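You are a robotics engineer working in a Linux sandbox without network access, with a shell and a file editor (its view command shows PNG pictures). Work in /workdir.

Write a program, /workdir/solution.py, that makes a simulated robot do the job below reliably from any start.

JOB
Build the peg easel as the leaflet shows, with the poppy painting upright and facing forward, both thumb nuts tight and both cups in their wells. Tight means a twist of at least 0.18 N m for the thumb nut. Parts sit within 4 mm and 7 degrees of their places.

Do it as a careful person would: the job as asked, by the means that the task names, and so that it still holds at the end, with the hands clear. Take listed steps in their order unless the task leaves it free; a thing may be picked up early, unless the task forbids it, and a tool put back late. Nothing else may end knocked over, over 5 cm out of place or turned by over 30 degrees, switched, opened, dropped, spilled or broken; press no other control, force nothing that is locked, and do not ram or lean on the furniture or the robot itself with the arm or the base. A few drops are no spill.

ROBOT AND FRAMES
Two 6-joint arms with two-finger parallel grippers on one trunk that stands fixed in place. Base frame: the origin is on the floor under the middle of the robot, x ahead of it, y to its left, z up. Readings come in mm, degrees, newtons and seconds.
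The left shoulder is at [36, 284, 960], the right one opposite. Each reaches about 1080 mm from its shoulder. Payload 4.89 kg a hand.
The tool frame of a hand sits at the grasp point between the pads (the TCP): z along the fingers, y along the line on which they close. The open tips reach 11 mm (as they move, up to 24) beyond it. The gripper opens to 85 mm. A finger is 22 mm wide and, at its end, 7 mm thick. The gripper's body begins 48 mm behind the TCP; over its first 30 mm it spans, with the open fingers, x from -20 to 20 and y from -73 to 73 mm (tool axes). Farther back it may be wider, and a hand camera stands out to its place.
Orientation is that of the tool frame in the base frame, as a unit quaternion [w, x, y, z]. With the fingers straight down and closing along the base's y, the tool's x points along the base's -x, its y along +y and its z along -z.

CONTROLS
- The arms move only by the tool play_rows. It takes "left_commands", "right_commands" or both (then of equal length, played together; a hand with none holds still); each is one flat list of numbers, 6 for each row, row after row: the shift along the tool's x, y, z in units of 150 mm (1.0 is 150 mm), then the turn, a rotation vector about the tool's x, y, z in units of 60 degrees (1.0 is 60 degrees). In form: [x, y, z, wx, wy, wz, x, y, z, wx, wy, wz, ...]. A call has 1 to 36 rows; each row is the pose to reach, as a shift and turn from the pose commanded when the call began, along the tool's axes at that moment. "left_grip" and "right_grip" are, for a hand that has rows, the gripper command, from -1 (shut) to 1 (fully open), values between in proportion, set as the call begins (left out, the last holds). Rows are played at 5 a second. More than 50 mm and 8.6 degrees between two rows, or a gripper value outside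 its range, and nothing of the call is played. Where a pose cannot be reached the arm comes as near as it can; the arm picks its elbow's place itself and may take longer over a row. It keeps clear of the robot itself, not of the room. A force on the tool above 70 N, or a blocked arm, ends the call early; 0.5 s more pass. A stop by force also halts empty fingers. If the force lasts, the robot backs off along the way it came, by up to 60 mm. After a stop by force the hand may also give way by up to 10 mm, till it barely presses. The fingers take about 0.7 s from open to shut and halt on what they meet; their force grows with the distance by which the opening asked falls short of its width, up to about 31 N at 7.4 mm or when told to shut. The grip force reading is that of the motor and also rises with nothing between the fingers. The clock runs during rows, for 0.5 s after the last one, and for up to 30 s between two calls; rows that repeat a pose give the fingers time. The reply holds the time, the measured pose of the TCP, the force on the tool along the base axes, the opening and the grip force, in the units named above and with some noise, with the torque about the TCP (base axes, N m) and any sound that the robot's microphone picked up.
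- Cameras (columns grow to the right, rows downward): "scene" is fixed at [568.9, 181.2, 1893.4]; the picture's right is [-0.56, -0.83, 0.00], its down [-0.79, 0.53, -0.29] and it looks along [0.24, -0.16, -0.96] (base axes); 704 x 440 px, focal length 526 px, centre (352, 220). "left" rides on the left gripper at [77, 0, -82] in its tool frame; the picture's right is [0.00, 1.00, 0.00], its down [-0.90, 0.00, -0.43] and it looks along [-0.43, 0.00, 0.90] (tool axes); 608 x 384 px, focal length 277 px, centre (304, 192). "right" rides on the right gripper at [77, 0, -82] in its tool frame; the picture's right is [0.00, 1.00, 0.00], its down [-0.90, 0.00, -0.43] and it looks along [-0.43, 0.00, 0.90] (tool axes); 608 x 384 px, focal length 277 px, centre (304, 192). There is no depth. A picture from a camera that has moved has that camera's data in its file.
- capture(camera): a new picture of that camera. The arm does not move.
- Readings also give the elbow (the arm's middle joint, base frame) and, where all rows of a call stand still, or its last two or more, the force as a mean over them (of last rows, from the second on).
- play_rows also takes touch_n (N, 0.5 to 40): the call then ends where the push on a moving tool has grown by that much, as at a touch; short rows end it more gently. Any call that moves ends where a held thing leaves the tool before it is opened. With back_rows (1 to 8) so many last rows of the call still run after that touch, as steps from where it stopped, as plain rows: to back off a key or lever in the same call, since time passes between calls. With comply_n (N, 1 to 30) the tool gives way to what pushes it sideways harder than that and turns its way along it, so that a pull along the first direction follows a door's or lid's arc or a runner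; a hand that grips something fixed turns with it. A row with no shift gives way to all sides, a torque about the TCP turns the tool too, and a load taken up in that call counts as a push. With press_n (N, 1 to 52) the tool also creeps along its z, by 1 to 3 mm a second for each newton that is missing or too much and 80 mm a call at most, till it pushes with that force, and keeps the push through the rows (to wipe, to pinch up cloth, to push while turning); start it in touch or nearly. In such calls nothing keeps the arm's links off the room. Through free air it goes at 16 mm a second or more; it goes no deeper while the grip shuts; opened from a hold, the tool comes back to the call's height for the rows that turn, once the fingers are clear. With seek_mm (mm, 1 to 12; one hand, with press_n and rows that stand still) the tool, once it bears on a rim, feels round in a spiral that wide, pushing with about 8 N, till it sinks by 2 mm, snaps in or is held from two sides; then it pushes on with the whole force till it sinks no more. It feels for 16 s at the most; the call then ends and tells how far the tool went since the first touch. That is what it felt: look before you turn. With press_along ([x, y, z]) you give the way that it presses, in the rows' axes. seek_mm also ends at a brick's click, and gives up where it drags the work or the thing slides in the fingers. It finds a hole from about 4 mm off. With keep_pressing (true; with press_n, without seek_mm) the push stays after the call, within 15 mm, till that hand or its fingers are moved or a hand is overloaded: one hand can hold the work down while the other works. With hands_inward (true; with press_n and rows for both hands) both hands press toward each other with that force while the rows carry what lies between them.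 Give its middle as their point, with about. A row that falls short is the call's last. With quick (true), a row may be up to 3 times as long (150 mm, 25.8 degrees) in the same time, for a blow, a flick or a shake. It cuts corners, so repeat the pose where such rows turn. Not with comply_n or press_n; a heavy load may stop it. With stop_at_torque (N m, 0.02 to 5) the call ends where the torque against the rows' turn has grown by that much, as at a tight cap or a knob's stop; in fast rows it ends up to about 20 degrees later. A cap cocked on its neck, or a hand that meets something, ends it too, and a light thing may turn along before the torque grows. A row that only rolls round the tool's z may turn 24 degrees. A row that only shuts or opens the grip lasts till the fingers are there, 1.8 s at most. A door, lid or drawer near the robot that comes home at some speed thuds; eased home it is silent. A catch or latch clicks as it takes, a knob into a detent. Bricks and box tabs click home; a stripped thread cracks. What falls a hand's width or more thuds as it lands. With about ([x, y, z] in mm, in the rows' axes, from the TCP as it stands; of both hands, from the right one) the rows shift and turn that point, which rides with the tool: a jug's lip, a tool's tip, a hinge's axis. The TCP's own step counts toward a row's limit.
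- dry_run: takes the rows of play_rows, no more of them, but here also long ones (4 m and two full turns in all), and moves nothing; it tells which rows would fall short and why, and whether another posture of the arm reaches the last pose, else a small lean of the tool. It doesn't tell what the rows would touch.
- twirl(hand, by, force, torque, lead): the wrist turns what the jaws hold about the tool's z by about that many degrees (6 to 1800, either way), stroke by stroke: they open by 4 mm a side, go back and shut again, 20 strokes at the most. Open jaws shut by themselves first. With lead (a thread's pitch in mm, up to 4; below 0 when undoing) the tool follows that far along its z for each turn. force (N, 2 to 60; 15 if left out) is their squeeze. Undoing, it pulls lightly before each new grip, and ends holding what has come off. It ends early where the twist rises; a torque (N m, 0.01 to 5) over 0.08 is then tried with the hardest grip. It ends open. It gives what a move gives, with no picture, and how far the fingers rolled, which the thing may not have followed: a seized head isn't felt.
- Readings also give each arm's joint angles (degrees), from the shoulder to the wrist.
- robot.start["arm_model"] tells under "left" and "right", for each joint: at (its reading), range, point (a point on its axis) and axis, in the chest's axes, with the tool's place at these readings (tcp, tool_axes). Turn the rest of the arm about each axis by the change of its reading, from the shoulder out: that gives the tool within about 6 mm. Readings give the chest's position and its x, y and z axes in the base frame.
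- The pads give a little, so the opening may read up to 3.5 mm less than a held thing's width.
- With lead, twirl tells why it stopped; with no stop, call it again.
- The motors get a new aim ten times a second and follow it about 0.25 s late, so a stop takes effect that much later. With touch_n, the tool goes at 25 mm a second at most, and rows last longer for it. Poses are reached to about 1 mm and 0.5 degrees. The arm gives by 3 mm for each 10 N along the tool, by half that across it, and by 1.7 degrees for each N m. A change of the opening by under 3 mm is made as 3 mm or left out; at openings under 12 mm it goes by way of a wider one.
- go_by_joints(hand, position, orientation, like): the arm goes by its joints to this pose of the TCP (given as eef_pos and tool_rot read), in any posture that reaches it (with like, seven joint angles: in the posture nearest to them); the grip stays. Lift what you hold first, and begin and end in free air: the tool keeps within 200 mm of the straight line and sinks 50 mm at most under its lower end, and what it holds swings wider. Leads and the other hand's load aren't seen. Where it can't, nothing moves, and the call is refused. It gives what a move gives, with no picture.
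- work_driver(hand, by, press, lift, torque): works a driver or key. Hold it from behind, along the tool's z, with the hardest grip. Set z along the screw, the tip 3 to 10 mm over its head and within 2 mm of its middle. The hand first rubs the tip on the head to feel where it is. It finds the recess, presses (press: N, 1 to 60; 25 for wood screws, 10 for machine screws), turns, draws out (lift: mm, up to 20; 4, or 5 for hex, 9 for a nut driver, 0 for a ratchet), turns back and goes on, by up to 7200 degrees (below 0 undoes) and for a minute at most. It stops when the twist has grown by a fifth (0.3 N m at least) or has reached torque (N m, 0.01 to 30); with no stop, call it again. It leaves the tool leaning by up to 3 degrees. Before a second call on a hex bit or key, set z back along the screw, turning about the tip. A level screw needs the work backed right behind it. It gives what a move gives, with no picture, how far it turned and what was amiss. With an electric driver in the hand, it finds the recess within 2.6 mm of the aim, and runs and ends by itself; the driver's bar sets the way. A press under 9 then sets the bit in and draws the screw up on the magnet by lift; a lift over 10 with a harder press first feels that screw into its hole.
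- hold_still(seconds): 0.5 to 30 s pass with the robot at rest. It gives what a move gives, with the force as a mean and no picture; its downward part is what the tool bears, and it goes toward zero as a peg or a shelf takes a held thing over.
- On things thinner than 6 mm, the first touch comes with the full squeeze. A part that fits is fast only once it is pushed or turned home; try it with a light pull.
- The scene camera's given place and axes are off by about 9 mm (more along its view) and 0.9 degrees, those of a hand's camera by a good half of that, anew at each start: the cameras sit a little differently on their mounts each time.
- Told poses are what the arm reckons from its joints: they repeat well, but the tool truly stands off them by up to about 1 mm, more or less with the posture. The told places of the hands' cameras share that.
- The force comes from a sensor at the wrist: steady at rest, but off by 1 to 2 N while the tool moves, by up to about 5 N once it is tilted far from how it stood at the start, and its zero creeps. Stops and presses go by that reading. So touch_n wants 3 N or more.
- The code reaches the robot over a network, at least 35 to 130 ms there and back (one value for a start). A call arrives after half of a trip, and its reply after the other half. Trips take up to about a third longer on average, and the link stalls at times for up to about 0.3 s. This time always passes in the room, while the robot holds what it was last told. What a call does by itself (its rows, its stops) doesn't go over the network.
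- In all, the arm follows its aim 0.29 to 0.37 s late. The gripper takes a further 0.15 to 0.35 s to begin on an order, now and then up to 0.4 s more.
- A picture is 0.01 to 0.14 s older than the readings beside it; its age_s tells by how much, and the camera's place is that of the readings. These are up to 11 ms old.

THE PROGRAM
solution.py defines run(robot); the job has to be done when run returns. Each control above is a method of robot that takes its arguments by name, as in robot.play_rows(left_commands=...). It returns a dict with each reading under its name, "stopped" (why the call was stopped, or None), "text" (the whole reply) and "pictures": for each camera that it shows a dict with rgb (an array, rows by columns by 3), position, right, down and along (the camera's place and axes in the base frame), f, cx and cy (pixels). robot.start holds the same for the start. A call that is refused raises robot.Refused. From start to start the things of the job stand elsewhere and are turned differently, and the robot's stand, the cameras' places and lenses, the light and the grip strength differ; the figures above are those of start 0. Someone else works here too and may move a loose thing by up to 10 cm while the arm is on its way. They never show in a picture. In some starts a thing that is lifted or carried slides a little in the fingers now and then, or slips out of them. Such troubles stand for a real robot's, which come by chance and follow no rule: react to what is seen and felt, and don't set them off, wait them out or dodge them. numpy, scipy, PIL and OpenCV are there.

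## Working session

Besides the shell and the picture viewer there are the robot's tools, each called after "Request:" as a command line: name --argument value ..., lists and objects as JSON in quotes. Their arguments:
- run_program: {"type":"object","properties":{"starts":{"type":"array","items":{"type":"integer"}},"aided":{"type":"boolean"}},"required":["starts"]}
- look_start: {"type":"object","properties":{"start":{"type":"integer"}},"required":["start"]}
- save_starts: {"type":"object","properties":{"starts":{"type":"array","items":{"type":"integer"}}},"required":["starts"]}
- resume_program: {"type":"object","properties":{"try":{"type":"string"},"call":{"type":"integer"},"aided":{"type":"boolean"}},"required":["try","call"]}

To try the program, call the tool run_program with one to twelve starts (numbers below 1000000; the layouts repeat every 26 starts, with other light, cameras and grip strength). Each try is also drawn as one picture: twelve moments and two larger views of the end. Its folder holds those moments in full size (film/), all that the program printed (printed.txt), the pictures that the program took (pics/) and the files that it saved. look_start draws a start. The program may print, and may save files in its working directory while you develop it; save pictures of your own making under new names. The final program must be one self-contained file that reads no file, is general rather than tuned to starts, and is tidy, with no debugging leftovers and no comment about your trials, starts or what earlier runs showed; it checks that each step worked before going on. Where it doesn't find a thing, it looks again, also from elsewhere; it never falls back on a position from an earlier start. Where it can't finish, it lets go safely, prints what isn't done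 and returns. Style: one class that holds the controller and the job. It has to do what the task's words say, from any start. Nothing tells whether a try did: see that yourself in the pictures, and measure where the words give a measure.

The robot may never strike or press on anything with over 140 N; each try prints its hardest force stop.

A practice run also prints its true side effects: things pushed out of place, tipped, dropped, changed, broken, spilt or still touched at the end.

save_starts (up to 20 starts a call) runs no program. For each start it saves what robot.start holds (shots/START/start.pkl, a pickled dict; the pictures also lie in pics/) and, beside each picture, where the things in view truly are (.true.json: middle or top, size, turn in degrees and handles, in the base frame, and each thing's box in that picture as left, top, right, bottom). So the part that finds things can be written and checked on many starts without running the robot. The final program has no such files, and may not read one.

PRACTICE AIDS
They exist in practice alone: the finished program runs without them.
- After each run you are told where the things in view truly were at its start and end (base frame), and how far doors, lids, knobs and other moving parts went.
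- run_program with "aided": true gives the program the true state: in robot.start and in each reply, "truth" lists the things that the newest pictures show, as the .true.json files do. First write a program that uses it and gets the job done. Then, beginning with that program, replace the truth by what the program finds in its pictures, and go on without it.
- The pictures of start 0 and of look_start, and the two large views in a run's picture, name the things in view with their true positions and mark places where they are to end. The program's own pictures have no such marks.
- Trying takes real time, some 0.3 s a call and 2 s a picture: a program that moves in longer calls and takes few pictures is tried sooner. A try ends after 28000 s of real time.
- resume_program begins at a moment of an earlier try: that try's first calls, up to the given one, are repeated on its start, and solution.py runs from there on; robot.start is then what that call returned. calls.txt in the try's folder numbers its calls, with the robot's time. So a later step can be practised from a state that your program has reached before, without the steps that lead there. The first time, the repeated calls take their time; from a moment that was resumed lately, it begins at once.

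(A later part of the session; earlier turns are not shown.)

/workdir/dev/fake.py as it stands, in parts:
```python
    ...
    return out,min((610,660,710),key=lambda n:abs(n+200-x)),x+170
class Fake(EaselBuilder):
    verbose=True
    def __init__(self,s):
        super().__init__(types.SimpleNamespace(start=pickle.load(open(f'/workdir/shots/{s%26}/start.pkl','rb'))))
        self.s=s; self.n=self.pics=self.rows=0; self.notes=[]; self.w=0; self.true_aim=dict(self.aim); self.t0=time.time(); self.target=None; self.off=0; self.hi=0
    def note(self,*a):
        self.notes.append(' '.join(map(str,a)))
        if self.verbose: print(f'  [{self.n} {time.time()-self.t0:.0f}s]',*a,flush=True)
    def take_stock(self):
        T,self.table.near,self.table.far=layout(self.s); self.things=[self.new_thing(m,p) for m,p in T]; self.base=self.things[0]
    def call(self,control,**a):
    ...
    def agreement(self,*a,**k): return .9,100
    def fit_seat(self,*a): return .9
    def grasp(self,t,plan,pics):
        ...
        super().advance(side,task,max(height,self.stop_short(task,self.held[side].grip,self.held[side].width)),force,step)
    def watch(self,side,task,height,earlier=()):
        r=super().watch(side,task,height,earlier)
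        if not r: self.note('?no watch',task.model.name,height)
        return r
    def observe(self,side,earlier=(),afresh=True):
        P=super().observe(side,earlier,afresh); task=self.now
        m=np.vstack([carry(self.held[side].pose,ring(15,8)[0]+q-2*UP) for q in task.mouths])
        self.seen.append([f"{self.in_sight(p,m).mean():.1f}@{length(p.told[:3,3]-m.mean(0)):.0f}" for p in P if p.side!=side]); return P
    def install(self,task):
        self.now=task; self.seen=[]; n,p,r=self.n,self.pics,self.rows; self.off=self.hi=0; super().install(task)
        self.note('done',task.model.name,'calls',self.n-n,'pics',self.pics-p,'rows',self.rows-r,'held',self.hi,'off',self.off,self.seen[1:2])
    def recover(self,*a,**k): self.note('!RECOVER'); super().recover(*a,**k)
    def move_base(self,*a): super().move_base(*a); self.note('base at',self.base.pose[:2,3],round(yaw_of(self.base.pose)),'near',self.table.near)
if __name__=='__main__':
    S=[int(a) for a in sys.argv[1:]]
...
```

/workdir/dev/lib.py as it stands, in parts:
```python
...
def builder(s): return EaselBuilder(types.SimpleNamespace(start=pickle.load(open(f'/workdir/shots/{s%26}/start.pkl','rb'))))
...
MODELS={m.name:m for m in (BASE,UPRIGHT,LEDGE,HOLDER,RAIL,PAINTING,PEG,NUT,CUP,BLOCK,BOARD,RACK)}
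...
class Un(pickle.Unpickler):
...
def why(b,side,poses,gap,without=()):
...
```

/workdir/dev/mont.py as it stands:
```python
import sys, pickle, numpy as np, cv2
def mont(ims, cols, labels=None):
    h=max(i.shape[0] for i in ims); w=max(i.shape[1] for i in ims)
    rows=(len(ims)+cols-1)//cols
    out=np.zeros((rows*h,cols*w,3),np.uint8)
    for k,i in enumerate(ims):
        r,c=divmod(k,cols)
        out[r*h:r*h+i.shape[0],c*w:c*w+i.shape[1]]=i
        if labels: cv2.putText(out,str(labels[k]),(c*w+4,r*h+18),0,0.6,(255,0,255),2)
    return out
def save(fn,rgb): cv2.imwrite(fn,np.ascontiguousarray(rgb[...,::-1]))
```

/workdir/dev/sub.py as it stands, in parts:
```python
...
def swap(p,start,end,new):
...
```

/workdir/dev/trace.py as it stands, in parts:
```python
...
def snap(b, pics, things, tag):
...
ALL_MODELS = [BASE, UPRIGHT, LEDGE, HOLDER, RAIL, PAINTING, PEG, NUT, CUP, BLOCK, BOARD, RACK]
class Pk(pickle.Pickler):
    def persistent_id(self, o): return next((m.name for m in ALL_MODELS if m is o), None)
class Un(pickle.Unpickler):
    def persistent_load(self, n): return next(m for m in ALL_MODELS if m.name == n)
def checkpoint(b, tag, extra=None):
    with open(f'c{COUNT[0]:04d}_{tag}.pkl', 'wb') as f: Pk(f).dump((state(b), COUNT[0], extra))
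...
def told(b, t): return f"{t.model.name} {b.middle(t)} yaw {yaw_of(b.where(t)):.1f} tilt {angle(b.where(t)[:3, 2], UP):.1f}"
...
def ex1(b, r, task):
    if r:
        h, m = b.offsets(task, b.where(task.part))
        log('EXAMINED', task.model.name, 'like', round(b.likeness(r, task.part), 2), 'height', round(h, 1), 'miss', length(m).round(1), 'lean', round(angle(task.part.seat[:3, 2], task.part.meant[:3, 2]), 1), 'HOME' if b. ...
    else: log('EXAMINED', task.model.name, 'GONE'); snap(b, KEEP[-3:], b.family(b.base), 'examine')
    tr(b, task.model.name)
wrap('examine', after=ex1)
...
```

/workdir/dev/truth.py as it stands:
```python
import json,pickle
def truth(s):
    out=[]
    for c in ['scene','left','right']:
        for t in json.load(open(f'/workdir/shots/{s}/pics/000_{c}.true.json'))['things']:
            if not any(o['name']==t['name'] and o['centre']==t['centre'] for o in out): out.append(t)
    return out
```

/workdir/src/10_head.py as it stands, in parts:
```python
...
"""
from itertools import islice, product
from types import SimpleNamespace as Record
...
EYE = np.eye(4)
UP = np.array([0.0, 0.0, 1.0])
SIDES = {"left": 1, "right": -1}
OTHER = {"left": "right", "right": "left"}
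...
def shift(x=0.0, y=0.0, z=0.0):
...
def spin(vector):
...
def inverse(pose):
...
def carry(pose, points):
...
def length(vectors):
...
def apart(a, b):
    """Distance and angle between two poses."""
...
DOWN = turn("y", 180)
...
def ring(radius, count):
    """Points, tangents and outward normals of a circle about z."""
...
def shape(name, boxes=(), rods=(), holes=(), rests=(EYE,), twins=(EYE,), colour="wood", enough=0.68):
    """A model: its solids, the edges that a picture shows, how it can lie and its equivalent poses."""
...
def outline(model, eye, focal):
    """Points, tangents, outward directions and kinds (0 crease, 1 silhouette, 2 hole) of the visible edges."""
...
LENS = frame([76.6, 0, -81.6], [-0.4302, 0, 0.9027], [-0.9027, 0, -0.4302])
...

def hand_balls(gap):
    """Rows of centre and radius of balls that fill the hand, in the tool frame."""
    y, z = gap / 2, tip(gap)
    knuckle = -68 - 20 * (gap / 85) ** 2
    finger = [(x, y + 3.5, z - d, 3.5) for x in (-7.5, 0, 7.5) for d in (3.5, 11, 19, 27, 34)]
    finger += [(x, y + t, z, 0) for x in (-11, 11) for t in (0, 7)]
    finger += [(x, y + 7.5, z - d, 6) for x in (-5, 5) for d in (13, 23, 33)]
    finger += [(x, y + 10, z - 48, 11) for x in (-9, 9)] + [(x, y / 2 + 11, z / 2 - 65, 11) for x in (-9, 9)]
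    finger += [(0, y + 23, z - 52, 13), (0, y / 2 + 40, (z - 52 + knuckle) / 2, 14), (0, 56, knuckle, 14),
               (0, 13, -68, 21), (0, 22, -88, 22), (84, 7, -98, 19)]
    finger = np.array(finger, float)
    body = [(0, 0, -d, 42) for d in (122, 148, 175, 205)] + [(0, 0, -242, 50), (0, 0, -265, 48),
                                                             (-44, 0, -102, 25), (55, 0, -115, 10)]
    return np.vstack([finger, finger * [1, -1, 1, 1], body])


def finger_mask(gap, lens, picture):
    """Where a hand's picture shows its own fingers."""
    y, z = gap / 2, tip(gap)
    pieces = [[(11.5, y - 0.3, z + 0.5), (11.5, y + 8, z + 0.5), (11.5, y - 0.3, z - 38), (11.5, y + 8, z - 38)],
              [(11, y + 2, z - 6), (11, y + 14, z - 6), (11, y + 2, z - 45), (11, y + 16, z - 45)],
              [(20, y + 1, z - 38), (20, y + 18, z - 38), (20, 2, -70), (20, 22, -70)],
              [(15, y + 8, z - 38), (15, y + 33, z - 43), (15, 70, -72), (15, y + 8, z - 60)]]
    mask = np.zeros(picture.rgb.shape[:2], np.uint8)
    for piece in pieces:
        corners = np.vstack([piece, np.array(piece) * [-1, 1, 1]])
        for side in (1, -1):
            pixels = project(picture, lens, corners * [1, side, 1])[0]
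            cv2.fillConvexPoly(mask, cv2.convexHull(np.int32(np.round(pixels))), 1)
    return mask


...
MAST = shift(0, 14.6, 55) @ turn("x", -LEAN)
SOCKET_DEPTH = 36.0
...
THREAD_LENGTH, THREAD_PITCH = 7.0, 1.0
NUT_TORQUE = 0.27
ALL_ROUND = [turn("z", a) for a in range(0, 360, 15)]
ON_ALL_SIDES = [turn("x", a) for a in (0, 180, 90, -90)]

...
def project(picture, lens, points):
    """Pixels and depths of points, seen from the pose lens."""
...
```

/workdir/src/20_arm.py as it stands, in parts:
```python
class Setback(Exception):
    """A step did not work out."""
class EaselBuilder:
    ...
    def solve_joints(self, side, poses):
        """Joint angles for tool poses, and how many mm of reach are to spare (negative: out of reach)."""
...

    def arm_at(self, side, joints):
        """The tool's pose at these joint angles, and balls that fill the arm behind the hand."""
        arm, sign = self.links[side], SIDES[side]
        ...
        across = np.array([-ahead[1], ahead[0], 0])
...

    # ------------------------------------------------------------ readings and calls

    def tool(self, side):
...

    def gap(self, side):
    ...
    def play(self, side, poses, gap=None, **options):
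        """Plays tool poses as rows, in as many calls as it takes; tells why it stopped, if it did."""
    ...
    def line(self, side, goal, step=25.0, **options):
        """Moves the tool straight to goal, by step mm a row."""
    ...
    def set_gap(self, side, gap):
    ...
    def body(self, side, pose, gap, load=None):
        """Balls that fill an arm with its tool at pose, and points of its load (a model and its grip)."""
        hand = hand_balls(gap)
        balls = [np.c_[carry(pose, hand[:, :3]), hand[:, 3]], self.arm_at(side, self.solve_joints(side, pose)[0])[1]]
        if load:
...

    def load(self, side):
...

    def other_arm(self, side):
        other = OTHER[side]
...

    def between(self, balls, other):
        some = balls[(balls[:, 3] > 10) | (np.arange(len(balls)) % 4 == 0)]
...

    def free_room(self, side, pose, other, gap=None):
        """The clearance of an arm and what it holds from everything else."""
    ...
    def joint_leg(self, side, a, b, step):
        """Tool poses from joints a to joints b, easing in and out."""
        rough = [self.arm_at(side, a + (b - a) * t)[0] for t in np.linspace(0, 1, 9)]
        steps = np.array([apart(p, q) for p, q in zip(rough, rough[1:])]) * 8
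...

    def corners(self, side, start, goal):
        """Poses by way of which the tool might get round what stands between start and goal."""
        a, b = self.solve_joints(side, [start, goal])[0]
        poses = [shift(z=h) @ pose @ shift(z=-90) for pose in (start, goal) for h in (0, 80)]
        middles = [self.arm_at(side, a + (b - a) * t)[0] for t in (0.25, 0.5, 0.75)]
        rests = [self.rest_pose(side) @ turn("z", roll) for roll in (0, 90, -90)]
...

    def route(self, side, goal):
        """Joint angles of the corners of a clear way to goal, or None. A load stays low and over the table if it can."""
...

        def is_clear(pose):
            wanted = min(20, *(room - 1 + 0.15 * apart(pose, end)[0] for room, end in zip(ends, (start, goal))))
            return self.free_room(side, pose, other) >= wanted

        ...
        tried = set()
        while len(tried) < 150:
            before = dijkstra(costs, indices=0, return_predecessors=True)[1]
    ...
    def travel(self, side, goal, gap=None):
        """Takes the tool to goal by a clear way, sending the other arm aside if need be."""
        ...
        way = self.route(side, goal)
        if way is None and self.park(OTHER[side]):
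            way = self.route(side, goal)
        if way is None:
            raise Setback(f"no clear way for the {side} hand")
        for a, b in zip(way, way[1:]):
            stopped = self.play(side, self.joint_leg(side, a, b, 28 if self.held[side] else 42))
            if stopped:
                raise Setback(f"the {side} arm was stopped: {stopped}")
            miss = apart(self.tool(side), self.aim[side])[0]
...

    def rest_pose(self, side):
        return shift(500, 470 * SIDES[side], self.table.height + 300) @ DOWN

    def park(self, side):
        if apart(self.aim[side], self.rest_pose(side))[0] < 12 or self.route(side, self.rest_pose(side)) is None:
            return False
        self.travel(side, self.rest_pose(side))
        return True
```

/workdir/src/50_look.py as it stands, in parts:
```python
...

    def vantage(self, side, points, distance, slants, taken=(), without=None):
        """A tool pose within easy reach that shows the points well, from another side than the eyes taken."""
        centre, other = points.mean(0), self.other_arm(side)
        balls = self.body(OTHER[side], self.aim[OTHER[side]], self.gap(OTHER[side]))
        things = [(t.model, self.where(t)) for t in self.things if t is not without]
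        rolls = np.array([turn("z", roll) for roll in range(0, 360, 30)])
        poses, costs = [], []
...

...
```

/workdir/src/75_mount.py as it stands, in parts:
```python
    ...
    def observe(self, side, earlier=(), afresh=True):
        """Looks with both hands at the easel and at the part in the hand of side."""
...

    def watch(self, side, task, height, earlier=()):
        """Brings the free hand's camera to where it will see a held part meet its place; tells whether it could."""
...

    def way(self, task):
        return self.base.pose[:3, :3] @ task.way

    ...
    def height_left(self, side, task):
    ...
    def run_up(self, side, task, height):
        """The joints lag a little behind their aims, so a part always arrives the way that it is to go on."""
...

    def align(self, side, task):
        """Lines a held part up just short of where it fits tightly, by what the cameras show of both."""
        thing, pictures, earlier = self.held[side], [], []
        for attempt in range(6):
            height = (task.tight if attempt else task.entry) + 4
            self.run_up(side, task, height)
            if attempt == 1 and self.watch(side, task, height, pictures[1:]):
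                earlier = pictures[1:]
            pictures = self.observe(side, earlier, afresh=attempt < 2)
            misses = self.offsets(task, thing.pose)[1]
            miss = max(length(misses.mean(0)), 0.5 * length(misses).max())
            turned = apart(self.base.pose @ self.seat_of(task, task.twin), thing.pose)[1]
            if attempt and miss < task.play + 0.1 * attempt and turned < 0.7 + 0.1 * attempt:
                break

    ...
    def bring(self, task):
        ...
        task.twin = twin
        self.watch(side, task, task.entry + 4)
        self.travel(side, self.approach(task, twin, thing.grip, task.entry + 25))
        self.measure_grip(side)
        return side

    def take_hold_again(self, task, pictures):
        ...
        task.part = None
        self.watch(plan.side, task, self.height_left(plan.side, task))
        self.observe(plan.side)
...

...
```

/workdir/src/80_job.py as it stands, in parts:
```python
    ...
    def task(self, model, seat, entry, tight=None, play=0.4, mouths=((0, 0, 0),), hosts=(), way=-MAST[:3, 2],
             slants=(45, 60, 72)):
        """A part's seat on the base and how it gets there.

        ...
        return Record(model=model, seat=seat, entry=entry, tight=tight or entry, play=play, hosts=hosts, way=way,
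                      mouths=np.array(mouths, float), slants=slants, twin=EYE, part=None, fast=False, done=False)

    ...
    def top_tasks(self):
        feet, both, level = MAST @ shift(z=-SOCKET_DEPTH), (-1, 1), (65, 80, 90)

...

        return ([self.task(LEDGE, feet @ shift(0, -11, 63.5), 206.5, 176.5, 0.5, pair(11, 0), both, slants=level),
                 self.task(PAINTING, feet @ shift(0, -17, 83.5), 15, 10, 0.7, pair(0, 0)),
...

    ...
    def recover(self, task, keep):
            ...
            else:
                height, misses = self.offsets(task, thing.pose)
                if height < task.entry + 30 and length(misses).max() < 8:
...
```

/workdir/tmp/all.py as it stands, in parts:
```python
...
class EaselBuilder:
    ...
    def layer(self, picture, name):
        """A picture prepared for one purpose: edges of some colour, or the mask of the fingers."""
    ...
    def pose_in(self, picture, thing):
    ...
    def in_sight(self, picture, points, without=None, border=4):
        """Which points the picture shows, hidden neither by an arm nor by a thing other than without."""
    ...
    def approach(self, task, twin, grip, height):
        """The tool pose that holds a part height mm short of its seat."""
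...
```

```bash
cd /workdir; sed -i 's/    def fit_seat(self,\*a): return .9/    def fit_seat(self,*a): return .9\n    def fit_grip(self,*a): return .9/' dev/fake.py; export OMP_NUM_THREADS=1 OPENBLAS_NUM_THREADS=1; time python3 -m cProfile -o tmp/prof dev/fake.py 0 2>&1 | cut -c1-200; python3 -c "
import pstats; pstats.Stats('tmp/prof').sort_stats('cumtime').print_stats(28)" | cut -c1-130 | tail -32
```

```text
start 0
  [6 2s] grasp right base 2.7 open 62 z [ 0.  0. -1.]  2
  [24 3s] base at [778.   -39.51] -90 near 660
  [29 6s] grasp left upright 2.0 open 34 z [ 0.    0.95 -0.31]  2
  [62 8s] done upright calls 38 pics 13 rows 198 held 59 off 0 [['0.6@191', '0.8@191']]
  [68 11s] grasp left upright 2.0 open 34 z [ 0.    0.95 -0.31]  2
  [110 51s] done upright calls 48 pics 13 rows 284 held 58 off 0 [['0.6@306', '0.8@239']]
  [116 62s] grasp left peg 2.6 open 30 z [ 0.  0. -1.]  3
  [160 82s] done peg calls 50 pics 16 rows 283 held 83 off 0 [['1.0@191', '0.9@191']]
  [169 93s] grasp left peg 6.3 open 30 z [-0.98  0.   -0.17]  3
  [207 100s] grasp left peg 2.5 open 26 z [ 0.  0. -1.]  2
  [234 108s] done peg calls 74 pics 23 rows 381 held 74 off 0 [['0.9@191', '1.0@191']]
  [241 110s] grasp right base 6.1 open 62 z [ 0.5   0.   -0.87]  2
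  [265 114s] base at [778.    -7.51] 90 near 660
  [272 119s] grasp right ledge 2.2 open 68 z [ 0.5   0.   -0.87]  2
  [310 129s] done ledge calls 45 pics 13 rows 303 held 110 off 0 [['0.0@222']]
  [316 130s] grasp right painting 1.2 open 30 z [ 0.  0. -1.]  2
  [353 156s] done painting calls 43 pics 13 rows 232 held 54 off 0 [['0.2@222', '0.5@224']]
  [359 159s] grasp right holder 1.4 open 68 z [ 0.  0. -1.]  2
  [394 163s] done holder calls 41 pics 13 rows 221 held 67 off 0 [['0.2@222', '0.9@228']]
  [398 166s] grasp left rail 1.8 open 38 z [ 0.  0. -1.]  2
  [436 170s] done rail calls 42 pics 13 rows 233 held 62 off 0 [['0.8@222', '0.4@222']]
  [445 175s] grasp left nut 2.6 open 40 z [ 0.  0. -1.]  3
  [481 178s] done nut calls 45 pics 14 rows 218 held 64 off 0 [['1.0@191', '1.0@191']]
  [491 184s] grasp left nut 3.7 open 40 z [-0.42  0.   -0.91] DETOUR 3
  [513 188s] grasp left nut 1.8 open 40 z [ 0.  0. -1.]  3
  [552 192s] done nut calls 71 pics 20 rows 358 held 87 off 0 [['0.8@191', '0.8@191']]
  [559 198s] grasp right cup 3.8 open 48 z [-0.34  0.   -0.94]  3
  [594 207s] done cup calls 42 pics 14 rows 198 held 45 off 0 [['0.5@239', '0.5@239']]
  [602 213s] grasp left cup 3.8 open 48 z [-0.34  0.   -0.94]  3
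  [639 219s] done cup calls 45 pics 14 rows 226 held 50 off 0 [['0.5@191', '0.5@191']]
The easel is built.
  calls 642 pics 189 rows 3524 220s 
     grasp left nut 3.7 open 40 z [-0.42  0.   -0.91] DETOUR 3

   ncalls  tottime  percall  cumtime  percall filename:lineno(function)
    416/1    0.006    0.000  220.389  220.389 {built-in method builtins.exec}
        1    0.000    0.000  220.389  220.389 dev/fake.py:1(<module>)
        1    0.000    0.000  219.647  219.647 /workdir/tmp/all.py:1812(run)
        1    0.000    0.000  219.171  219.171 /workdir/tmp/all.py:1804(build)
       14    0.000    0.000  219.169   15.655 /workdir/tmp/all.py:1793(persist)
       12    0.000    0.000  209.597   17.466 /workdir/tmp/all.py:1809(<lambda>)
       12    0.000    0.000  209.597   17.466 dev/fake.py:81(install)
       12    0.003    0.000  209.594   17.466 /workdir/tmp/all.py:1692(install)
      267    0.426    0.002  134.276    0.503 /workdir/tmp/all.py:584(route)
     3785    0.046    0.000  116.889    0.031 /workdir/tmp/all.py:595(is_open)
       12    0.002    0.000  106.411    8.868 /workdir/tmp/all.py:1622(bring)
       93    0.342    0.004   90.348    0.971 /workdir/tmp/all.py:1103(vantage)
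       25    0.000    0.000   86.693    3.468 dev/fake.py:73(watch)
       25    0.011    0.000   86.692    3.468 /workdir/tmp/all.py:1510(watch)
   213133   14.127    0.000   85.949    0.000 /workdir/tmp/all.py:423(arm_at)
      185    0.000    0.000   74.362    0.402 {built-in method builtins.next}
      185    0.002    0.000   74.360    0.402 /workdir/tmp/all.py:1121(<genexpr>)
    34216    0.169    0.000   70.395    0.002 /workdir/tmp/all.py:591(is_clear)
       12    0.001    0.000   66.971    5.581 /workdir/tmp/all.py:1452(fetch)
    35680    0.189    0.000   61.943    0.002 /workdir/tmp/all.py:553(free_room)
     3970    0.711    0.000   61.719    0.016 /workdir/tmp/all.py:564(joint_leg)
       12    0.001    0.000   60.650    5.054 /workdir/tmp/all.py:1542(align)
     3863    0.016    0.000   56.973    0.015 {built-in method builtins.all}
    31042    0.050    0.000   56.965    0.002 /workdir/tmp/all.py:597(<genexpr>)
  129/128    0.006    0.000   55.705    0.435 /workdir/tmp/all.py:626(travel)
    70421    0.654    0.000   55.318    0.001 /workdir/tmp/all.py:497(body)
       30    0.026    0.001   53.542    1.785 /workdir/tmp/all.py:1123(look_at)
    65842    1.633    0.000   47.135    0.001 /workdir/tmp/all.py:519(room)


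real	3m40.575s
user	3m37.213s
sys	0m0.178s
```

```bash
cd /workdir; cat >> dev/fake.py <<'E'
def render(b,p,scale=1):
    o=np.full((384,608,3),255,np.uint8); o[b.layer(p,'fingers')>0]=90
    u,d=project(p,p.told,p.other[:,:3])
    for (x,y),z,r in zip(u,d,p.other[:,3]):
        if z>r+5 and abs(x)<3000 and abs(y)<3000: cv2.circle(o,(int(x),int(y)),int(r*p.f/z),(170,170,220),1)
    for t in b.things:
        pose=b.pose_in(p,t); P=carry(pose,outline(t.model,carry(inverse(pose),p.told[:3,3]),p.f)[0]); P=P[b.in_sight(p,P,t)]
        for x,y in project(p,p.told,P)[0]: cv2.circle(o,(int(x),int(y)),1,(255,0,0) if any(t is h for h in b.held.values()) else (0,0,0),-1)
    return o
E
python3 - <<'E'
s=open('/workdir/dev/fake.py').read()
a=s.index("if __name__"); b=s.index("def render")
s=s[:a]+s[b:]+s[a:b]
s=s.replace("        self.seen.append(","        if self.views is not None and afresh: self.views.append([render(self,p) for p in P[:2]])\n        self.seen.append(")
s=s.replace("    verbose=True\n","    verbose=True; views=None\n")
s=s.replace("self.now=task; self.seen=[];","self.now=task; self.seen=[]; self.snap();")
s=s.replace("    def recover(self","""    def snap(self):
        k=sum(t.done for _,T in self.stages for t in T)
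        with open(f'/workdir/tmp/f{self.s}_{k}.pkl','wb') as f: Pk(f).dump({k:v for k,v in vars(self).items() if k not in('robot','views')})
    def route(self,side,goal):
        t=time.time(); r=super().route(side,goal)
        if time.time()-t>2.5: self.note('?slow route',side,r is not None,f'{time.time()-t:.0f}s',self.aim[side][:3,3].round(),goal[:3,3].round(),goal[:3,2],sys._getframe(1).f_code.co_name,[round(self.free_room(side,p,self.other_arm(side))) for p in (self.aim[side],goal)])
        return r
    def recover(self""")
s=s.replace("class Fake(","""class Pk(pickle.Pickler):
    def persistent_id(self,o): return next((m.name for m in MODELS.values() if m is o),None)
def resume(s,k):
    b=Fake(s); vars(b).update(Un(open(f'/workdir/tmp/f{s}_{k}.pkl','rb')).load()); b.t0=time.time(); return b,[t for _,T in b.stages for t in T][k]
class Fake(""")
open('/workdir/dev/fake.py','w').write(s)
E
export OMP_NUM_THREADS=1 OPENBLAS_NUM_THREADS=1; time python3 dev/fake.py 0 2>&1 | grep -E "^  \[.*\?" | cut -c1-200
```

```text
  [77 11s] ?slow route right False 3s [ 773.  -74. 1124.] [846. -95. 867.] [-0.37  0.79 -0.48] <genexpr> [101, 16]
  [90 20s] ?slow route right False 4s [744. -80. 889.] [846. -95. 867.] [-0.37  0.79 -0.48] <genexpr> [15, 16]
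  [90 24s] ?slow route right False 4s [744. -80. 889.] [ 871. -125.  926.] [-0.28  0.72 -0.64] <genexpr> [15, 20]
  [282 76s] ?slow route right False 3s [ 760. -201.  811.] [ 715. -108. 1075.] [ 0.18  0.5  -0.85] travel [39, 9]
  [335 84s] ?slow route left False 4s [797.  86. 944.] [698. -98. 916.] [ 0.5   0.71 -0.49] <genexpr> [23, 16]
  [578 126s] ?slow route left False 3s [875.  51. 872.] [ 667. -119.  833.] [ 0.93  0.22 -0.28] <genexpr> [33, 30]
real	2m16.236s
user	2m13.632s
sys	0m0.242s
```

```bash
cd /workdir; python3 - <<'E'
import sys; sys.path.insert(0,'dev'); from sub import *
swap('20_arm.py','    def arm_at(self','    # ------------------------------------------------------------ readings','''    def skeleton(self, side, joints):
        """The tool's poses at these joint angles, and the ends of the arm's links."""
        arm, sign = self.links[side], SIDES[side]
        heading, shoulder, elbow, pitch, swing, roll = np.radians(joints).T[..., None]
        ahead = np.cos(heading) * [1, 0, 0] - sign * np.sin(heading) * [0, 1, 0]
        across = np.cos(heading) * [0, 1, 0] + sign * np.sin(heading) * [1, 0, 0]
        upper, fore, link, normal = (np.sin(a) * ahead + np.cos(a) * UP for a in (
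            shoulder, shoulder + elbow, shoulder + elbow - pitch + np.pi / 2, shoulder + elbow - pitch + np.pi))
        bend = arm.root + arm.upper * upper
        end = bend + arm.fore * fore
        knuckle = end + arm.offset * across
        z = np.sin(swing) * normal - sign * np.cos(swing) * across
        out = np.cos(swing) * normal + sign * np.sin(swing) * across
        x, y = -np.cos(roll) * link + np.sin(roll) * out, sign * (-np.cos(roll) * out - np.sin(roll) * link)
        poses = np.tile(EYE, z.shape[:-1] + (1, 1))
        poses[..., :3, :] = np.stack([x, y, z, knuckle + arm.wrist * link + arm.hand * z], -1)
        return poses, np.stack([bend, end, knuckle, knuckle + arm.wrist * link], -2)

    def arm_balls(self, side, pose):
        """Balls that fill the arm behind the hand."""
        ends = self.skeleton(side, self.solve_joints(side, pose)[0])[1]
        return np.c_[ARM_BALLS[:, :4] @ ends, ARM_BALLS[:, 4]]

''')
sub('10_head.py','''def finger_mask(''','''# Shares of the elbow and of the wrist's three corners in a ball's centre, and its radius.
ARM_BALLS = np.array([(1 - t, t, 0, 0, 62 - 16 * t) for t in np.linspace(0, 1, 10)] + [(1, -1, 1, 0, 70)]
                     + [(0, 1 - t, t, 0, 50) for t in (-0.2, 0.3, 0.65, 1)] + [(0, 0, 1 - t, t, 48) for t in (-0.25, 0.5)])


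def finger_mask(''')
sub('10_head.py','def hand_balls(gap)','@lru_cache(maxsize=None)\ndef hand_balls(gap)')
sub('10_head.py','from itertools','from functools import lru_cache\nfrom itertools')
sub('20_arm.py','self.arm_at(side, self.solve_joints(side, pose)[0])[1]]','self.arm_balls(side, pose)]')
swap('20_arm.py','        rough = [self.arm_at','    def corners','''        rough = self.skeleton(side, np.linspace(a, b, 9))[0]
        shifts = length(np.diff(rough[:, :3, 3], axis=0))
        turns = np.degrees(np.arccos(np.clip(((rough[1:, :3, :3] * rough[:-1, :3, :3]).sum((1, 2)) - 1) / 2, -1, 1)))
        count = int(np.ceil(8 * max(shifts.max() / step, turns.max() / min(step / 5, 7), 1 / 8)))
        speeds = np.r_[0.35, 0.7, np.ones(count - 1), 0.7, 0.35]
        return self.skeleton(side, a + np.outer(np.cumsum(speeds) / speeds.sum(), b - a))[0]

''')
sub('20_arm.py','''        poses = [shift(z=h) @ pose @ shift(z=-90) for pose in (start, goal) for h in (0, 80)]
        middles = [self.arm_at(side, a + (b - a) * t)[0] for t in (0.25, 0.5, 0.75)]''','''        poses = [shift(z=h) @ pose @ shift(x, 0, -z) for pose in (start, goal)
                 for x, z, h in ((0, 45, 0), (0, 100, 0), (0, 90, 80), (50, 70, 0))]
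        middles = list(self.skeleton(side, np.linspace(a, b, 5)[1:-1])[0])''')
sub('20_arm.py','def route(self, side, goal):','def route(self, side, goal, margin=20, effort=50):')
sub('20_arm.py','wanted = min(20, *(room - 1 + 0.15 * apart(pose, end)[0] for room, end in zip(ends, (start, goal))))',
 'gone = length(pose[:3, 3] - [start[:3, 3], goal[:3, 3]])\n            wanted = min(margin, *(0.8 * np.minimum(ends, 15) - 1 + margin / 130 * gone + 0.2 * np.minimum(ends, 0)))')
sub('20_arm.py','while len(tried) < 150:','while len(tried) < effort:')
sub('20_arm.py','''        if way is None and self.park(OTHER[side]):
            way = self.route(side, goal)
''','''        if way is None:
            self.park(OTHER[side])
            way = self.route(side, goal, effort=150)
        if way is None:
            way = self.route(side, goal, margin=6, effort=400)
''')
swap('20_arm.py','    def park(self',None,'''    def park(self, side):
        """Takes an arm aside; tells whether it moved."""
        goal = self.rest_pose(side)
        for margin in (20, 6) if apart(self.aim[side], goal)[0] > 12 else ():
            way = self.route(side, goal, margin, effort=200)
            if way is not None:
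                self.follow(side, way)
                return True
        return False
''')
swap('20_arm.py','        for a, b in zip(way, way[1:]):\n            stopped','    def rest_pose','''        self.follow(side, way)
        if gap is not None:
            self.set_gap(side, gap)

    def follow(self, side, way):
        """Moves an arm through the corners of a route."""
        for a, b in zip(way, way[1:]):
            stopped = self.play(side, self.joint_leg(side, a, b, 28 if self.held[side] else 42))
            if stopped:
                raise Setback(f"the {side} arm was stopped: {stopped}")
            miss = apart(self.tool(side), self.aim[side])[0]
            if miss > 2:
                meant, self.aim[side] = self.aim[side], self.tool(side)
                if miss > 15 or self.line(side, meant, step=8):
                    raise Setback(f"the {side} hand fell short of its goal")

''')
sub('20_arm.py','        hand = hand_balls(gap)','        hand = hand_balls(round(gap))')
# observer
sub('50_look.py','def vantage(self, side, points, distance, slants, taken=(), without=None):','def vantage(self, side, points, distance, slants, taken=(), without=None, coming=()):')
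sub('50_look.py','''from another side than the eyes taken."""
        centre, other = points.mean(0), self.other_arm(side)''','''from another side than the eyes taken.

        It keeps clear of the poses that the other tool is coming to.
        """
        centre, other = points.mean(0), np.vstack([self.other_arm(side, pose) for pose in [None, *coming]])''')
swap('20_arm.py','    def other_arm','    def between','''    def other_arm(self, side, pose=None):
        """Balls for the other arm and its load, where it is or with its tool at pose."""
        other = OTHER[side]
        balls = self.body(other, self.aim[other] if pose is None else pose, self.gap(other), self.load(other))
        return balls[(balls[:, 3] > 10) | (np.arange(len(balls)) % 4 == 0)]

''')
swap('75_mount.py','    def watch(self','    def way(self','''    def watch(self, side, task, earlier=()):
        """Brings the free hand's camera to where it sees a held part meet its place; tells whether it could."""
        thing, other = self.held[side], OTHER[side]
        height = min(task.tight + 4, self.height_left(side, task))
        coming = [self.approach(task, task.twin, thing.grip, h) for h in (height, max(height - 25, 0))]
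        points = np.vstack([carry(coming[0] @ thing.grip, ring(15, 8)[0] + mouth - depth * UP)
                            for mouth in task.mouths for depth in task.depths])
        eyes = [carry(self.aim[side], LENS[:3, 3])] + [picture.told[:3, 3] for picture in earlier]
        thing.pose = coming[0] @ thing.grip
        pose = self.vantage(other, points, 160 + 30 * len(task.mouths), task.slants, eyes, coming=coming)
        thing.pose = self.aim[side] @ thing.grip
        if pose is not None:
            self.travel(other, pose, gap=85)
        return pose is not None

''')
swap('75_mount.py','    def align(self','            misses = self.offsets','''    def align(self, side, task):
        """Lines a held part up just short of where it fits tightly, by what the cameras show of both."""
        thing = self.held[side]
        self.watch(side, task)
        earlier = self.observe(side)[1:]
        for attempt in range(1, 6):
            self.run_up(side, task, task.tight + 4)
            if attempt == 1 and not self.watch(side, task, earlier):
                earlier = []
            self.observe(side, earlier, afresh=attempt == 1)
''')
sub('75_mount.py','if attempt and miss <','if miss <')
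sub('75_mount.py','''        self.watch(side, task, task.entry + 4)
        self.travel(side, self.approach(task, twin, thing.grip, task.entry + 25))
''','''        self.travel(side, self.approach(task, twin, thing.grip, task.entry + 20))
''')
sub('75_mount.py','self.watch(plan.side, task, self.height_left(plan.side, task))','self.watch(plan.side, task)')
sub('80_job.py','''slants=slants, twin=EYE''','''slants=slants, depths=(2, 16) if slants is LEVEL else (2,),
                      twin=EYE''')
sub('80_job.py','feet, both, level = MAST @ shift(z=-SOCKET_DEPTH), (-1, 1), (65, 80, 90)','feet, both = MAST @ shift(z=-SOCKET_DEPTH), (-1, 1)')
sub('80_job.py','slants=level','slants=LEVEL',0)
sub('80_job.py','slants=(45, 60, 72)','slants=STEEP')
sub('10_head.py','NUT_TORQUE = 0.27\n','NUT_TORQUE = 0.27\nSTEEP, LEVEL = (45, 60, 72), (65, 80, 90)\n')
s=open('dev/fake.py').read()
s=s.replace("def watch(self,side,task,height,earlier=()):\n        r=super().watch(side,task,height,earlier)","def watch(self,side,task,earlier=()):\n        r=super().watch(side,task,earlier)").replace("task.model.name,height)","task.model.name)").replace("def route(self,side,goal):\n        t=time.time(); r=super().route(side,goal)","def route(self,side,goal,*a,**k):\n        t=time.time(); r=super().route(side,goal,*a,**k)")
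s=s.replace("ring(15,8)[0]+q-2*UP) for q in task.mouths]","ring(15,8)[0]+q-d*UP) for q in task.mouths for d in task.depths]").replace("self.seen[1:2]","self.seen[:3]")
open('dev/fake.py','w').write(s)
E
export OMP_NUM_THREADS=1 OPENBLAS_NUM_THREADS=1; python3 - <<'E'
exec(open('/workdir/dev/lib.py').read())
b=builder(0); r=np.random.default_rng(0); print(b.links['left'])
for side in SIDES:
    P=np.array([shift(*r.uniform([500,-300,800],[900,300,1100]))@spin(r.normal(size=3)*40)@DOWN for _ in range(200)])
    j,sp=b.solve_joints(side,P); Q=b.skeleton(side,j)[0]; print(np.abs(Q-P)[sp>0].max(0).max(0), (sp>0).sum())
E
```

```text
namespace(root=array([ 59.8, 419.8, 959.9]), upper=np.float64(424.96716550386617), fore=np.float64(392.0333865415959), offset=np.float64(-133.97761000000003), wrist=np.float64(100.01251328966026), hand=np.float64(242.03001481179086), limits=array([[-170.,  170.],
       [ -95.,  112.],
       [   2.,  164.],
       [ -66.,  273.],
       [-170.,  170.],
       [-175.,  175.]]))
[1.9  1.97 0.   0.  ] 121
[1.99 1.97 0.   0.  ] 122
```

```bash
cd /workdir; python3 - <<'E'
import sys; sys.path.insert(0,'dev'); from sub import *
sub('20_arm.py','x, y = -np.cos(roll) * link + np.sin(roll) * out, sign * (-np.cos(roll) * out - np.sin(roll) * link)','x, y = -np.cos(roll) * link - np.sin(roll) * out, sign * (np.cos(roll) * out - np.sin(roll) * link)')
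E
export OMP_NUM_THREADS=1 OPENBLAS_NUM_THREADS=1; python3 - <<'E'
exec(open('/workdir/dev/lib.py').read())
b=builder(0); r=np.random.default_rng(0)
for side in SIDES:
    P=np.array([shift(*r.uniform([500,-300,800],[900,300,1100]))@spin(r.normal(size=3)*40)@DOWN for _ in range(200)])
    j,sp=b.solve_joints(side,P); Q=b.skeleton(side,j)[0]; print(np.abs(Q-P)[sp>0].max(0).max(0), (sp>0).sum())
E
time python3 dev/fake.py 0 2>&1 | cut -c1-200
```

```text
[0. 0. 0. 0.] 121
[0. 0. 0. 0.] 122
start 0
  [6 1s] grasp right base 2.7 open 62 z [ 0.  0. -1.]  2
  [24 2s] base at [778.   -39.51] -90 near 660
  [29 3s] grasp left upright 2.0 open 34 z [ 0.    0.95 -0.31]  2
  [63 5s] done upright calls 39 pics 13 rows 235 held 51 off 0 [['0.8@186'], ['0.8@191', '1.0@191'], ['0.0@199']]
  [69 6s] grasp left upright 2.0 open 34 z [ 0.    0.95 -0.31]  2
  [105 10s] done upright calls 42 pics 13 rows 228 held 50 off 0 [['0.8@228'], ['0.8@306', '0.9@239'], ['0.0@309']]
  [111 16s] grasp left peg 2.6 open 30 z [ 0.  0. -1.]  3
  [149 20s] done peg calls 44 pics 16 rows 261 held 75 off 0 [['0.9@188'], ['1.0@239', '1.0@191'], ['0.2@241']]
  [157 25s] grasp left peg 6.3 open 30 z [-0.98  0.   -0.17]  3
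  [196 30s] grasp left peg 2.5 open 26 z [ 0.  0. -1.]  2
  [219 31s] done peg calls 70 pics 23 rows 363 held 68 off 0 [['1.0@181'], ['1.0@191', '1.0@191'], ['0.2@193']]
  [225 33s] grasp right base 6.1 open 62 z [ 0.5   0.   -0.87]  2
  [247 35s] base at [778.    -7.51] 90 near 660
  [247 39s] grasp right ledge 2.2 open 68 z [ 0.5   0.   -0.87]  0
  [283 41s] done ledge calls 36 pics 11 rows 249 held 103 off 0 [['1.0@224'], ['0.5@222', '0.8@222'], ['0.5@225']]
  [289 42s] grasp right painting 1.2 open 30 z [ 0.  0. -1.]  2
  [307 46s] ?no watch painting
  [321 48s] done painting calls 38 pics 13 rows 188 held 47 off 0 [['0.5@271'], ['0.5@277'], ['0.0@280']]
  [327 49s] grasp right holder 1.4 open 68 z [ 0.  0. -1.]  2
  [363 52s] done holder calls 42 pics 13 rows 245 held 55 off 0 [['0.9@224'], ['0.3@222', '0.8@222'], ['0.3@224']]
  [367 54s] grasp left rail 1.8 open 38 z [ 0.  0. -1.]  2
  [404 56s] done rail calls 41 pics 13 rows 250 held 54 off 0 [['0.8@220'], ['1.0@222', '1.0@222'], ['0.8@223']]
  [413 58s] grasp left nut 2.6 open 40 z [ 0.  0. -1.]  3
  [447 60s] done nut calls 43 pics 14 rows 211 held 57 off 0 [['1.0@191'], ['1.0@191', '1.0@191'], ['0.7@192']]
  [457 63s] grasp left nut 3.7 open 40 z [-0.42  0.   -0.91] DETOUR 3
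  [469 63s] !HIT left -0.5 453.2 (np.float64(-3.0), 'table', 1, array([11., 13., 24.]), np.float64(0.0)) set_down
  [479 65s] grasp left nut 1.8 open 40 z [ 0.  0. -1.]  3
  [514 67s] done nut calls 67 pics 20 rows 329 held 78 off 0 [['1.0@190'], ['0.9@191', '1.0@191'], ['0.5@194']]
  [521 69s] grasp right cup 3.8 open 48 z [-0.34  0.   -0.94]  3
  [554 71s] done cup calls 40 pics 14 rows 189 held 41 off 0 [['0.5@233'], ['0.5@239', '1.0@239'], ['0.0@244']]
  [562 74s] grasp left cup 3.8 open 48 z [-0.34  0.   -0.94]  3
  [596 75s] done cup calls 42 pics 14 rows 205 held 42 off 0 [['0.5@234'], ['0.5@239', '1.0@239'], ['0.0@244']]
The easel is built.
  calls 600 pics 187 rows 3340 76s 
     ?no watch painting 
     grasp left nut 3.7 open 40 z [-0.42  0.   -0.91] DETOUR 3 
     !HIT left -0.5 453.2 (np.float64(-3.0), 'table', 1, array([11., 13., 24.]), np.float64(0.0)) set_down
real	1m16.130s
user	1m14.957s
sys	0m0.113s
```

```bash
cd /workdir; export OMP_NUM_THREADS=1 OPENBLAS_NUM_THREADS=1; python3 - <<'E'
import sys; sys.argv=['x']; __name__='x'
exec(open('/workdir/dev/fake.py').read())
b,task=resume(0,4); b.verbose=True
side='right'; o=b.other_arm(side); print(b.aim[side], b.solve_joints(side,b.aim[side]), b.free_room(side,b.aim[side],o), why(b,side,[b.aim[side]]*2,85))
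for m,e in ((20,50),(20,200),(6,200)):
    t=time.time(); w=b.route(side,b.rest_pose(side),m,e); print(m,e,w if w is None else w.round(),time.time()-t)
P=b.corners(side,b.aim[side],b.rest_pose(side)); j,sp=b.solve_joints(side,P)
for p,q,s in zip(P[:17],j,sp): print(p[:3,3],q.round(),s.round(),round(b.free_room(side,p,o)))
E
```

```text
[[ -0.15  -0.84   0.52 699.91]
 [ -0.78  -0.23  -0.59  90.13]
 [  0.61  -0.5   -0.62 874.5 ]
 [  0.     0.     0.     1.  ]] (array([ 42.54,  58.13,  55.79, 112.94, 141.96, -49.66]), array(91.77)) 22.38964136611886 (np.float64(22.4), 'upright', 1, array([ 11., -42.,  11.]), np.float64(0.0))
20 50 None 0.23801493644714355
20 200 [[ 43.  58.  56. 113. 142. -50.]
 [ 43.  52.  49. 100. 142. -50.]
 [  9.  12.  85.  97. 116. -37.]
 [-24.  -8. 112. 105.  90. -24.]] 0.3181478977203369
6 200 [[ 43.  58.  56. 113. 142. -50.]
 [ 43.  52.  49. 100. 142. -50.]
 [-24.  -8. 112. 105.  90. -24.]] 0.19528508186340332
[676.3  116.57 902.23] [ 45.  57.  52. 105. 142. -46.] 81.0 50
[647.44 148.88 936.11] [ 48.  57.  47.  96. 142. -41.] 63.0 26
[ 652.69  143.   1009.95] [ 47.  54.  41.  88. 142. -42.] 49.0 48
[655.59  92.42 948.2 ] [ 45.  50.  60. 105. 142. -46.] 105.0 31
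[ 500. -470. 1085.] [-24.  -9. 107.  98.  90. -24.] 325.0 325
[ 500. -470. 1140.] [-24.  -9.  99.  90.  90. -24.] 283.0 361
[ 500. -470. 1210.] [-24.  -9.  88.  79.  90. -24.] 226.0 391
[ 450. -470. 1110.] [-27. -17. 109.  92.  90. -27.] 338.0 367
[699.91  90.13 924.5 ] [ 43.  55.  54. 108. 142. -50.] 86.0 22
[699.91  90.13 994.5 ] [ 43.  52.  49. 100. 142. -50.] 71.0 32
[ 699.91   90.13 1074.5 ] [ 43.  50.  40.  90. 142. -50.] 47.0 53
[ 699.91   90.13 1154.5 ] [ 43.  52.  25.  76. 142. -50.] 16.0 108
[645.18  46.49 984.5 ] [ 43.  42.  69. 109. 142. -49.] 140.0 19
[ 645.18   46.49 1074.5 ] [ 43.  38.  61.  98. 142. -49.] 111.0 64
[ 645.18   46.49 1164.5 ] [ 43.  38.  50.  86. 142. -49.] 72.0 138
[ 574.81   -9.61 1134.5 ] [ 43.  24.  75.  97. 142. -48.] 163.0 158
[582.63  -3.38 914.5 ] [ 43.  37.  89. 124. 142. -48.] 232.0 87
```

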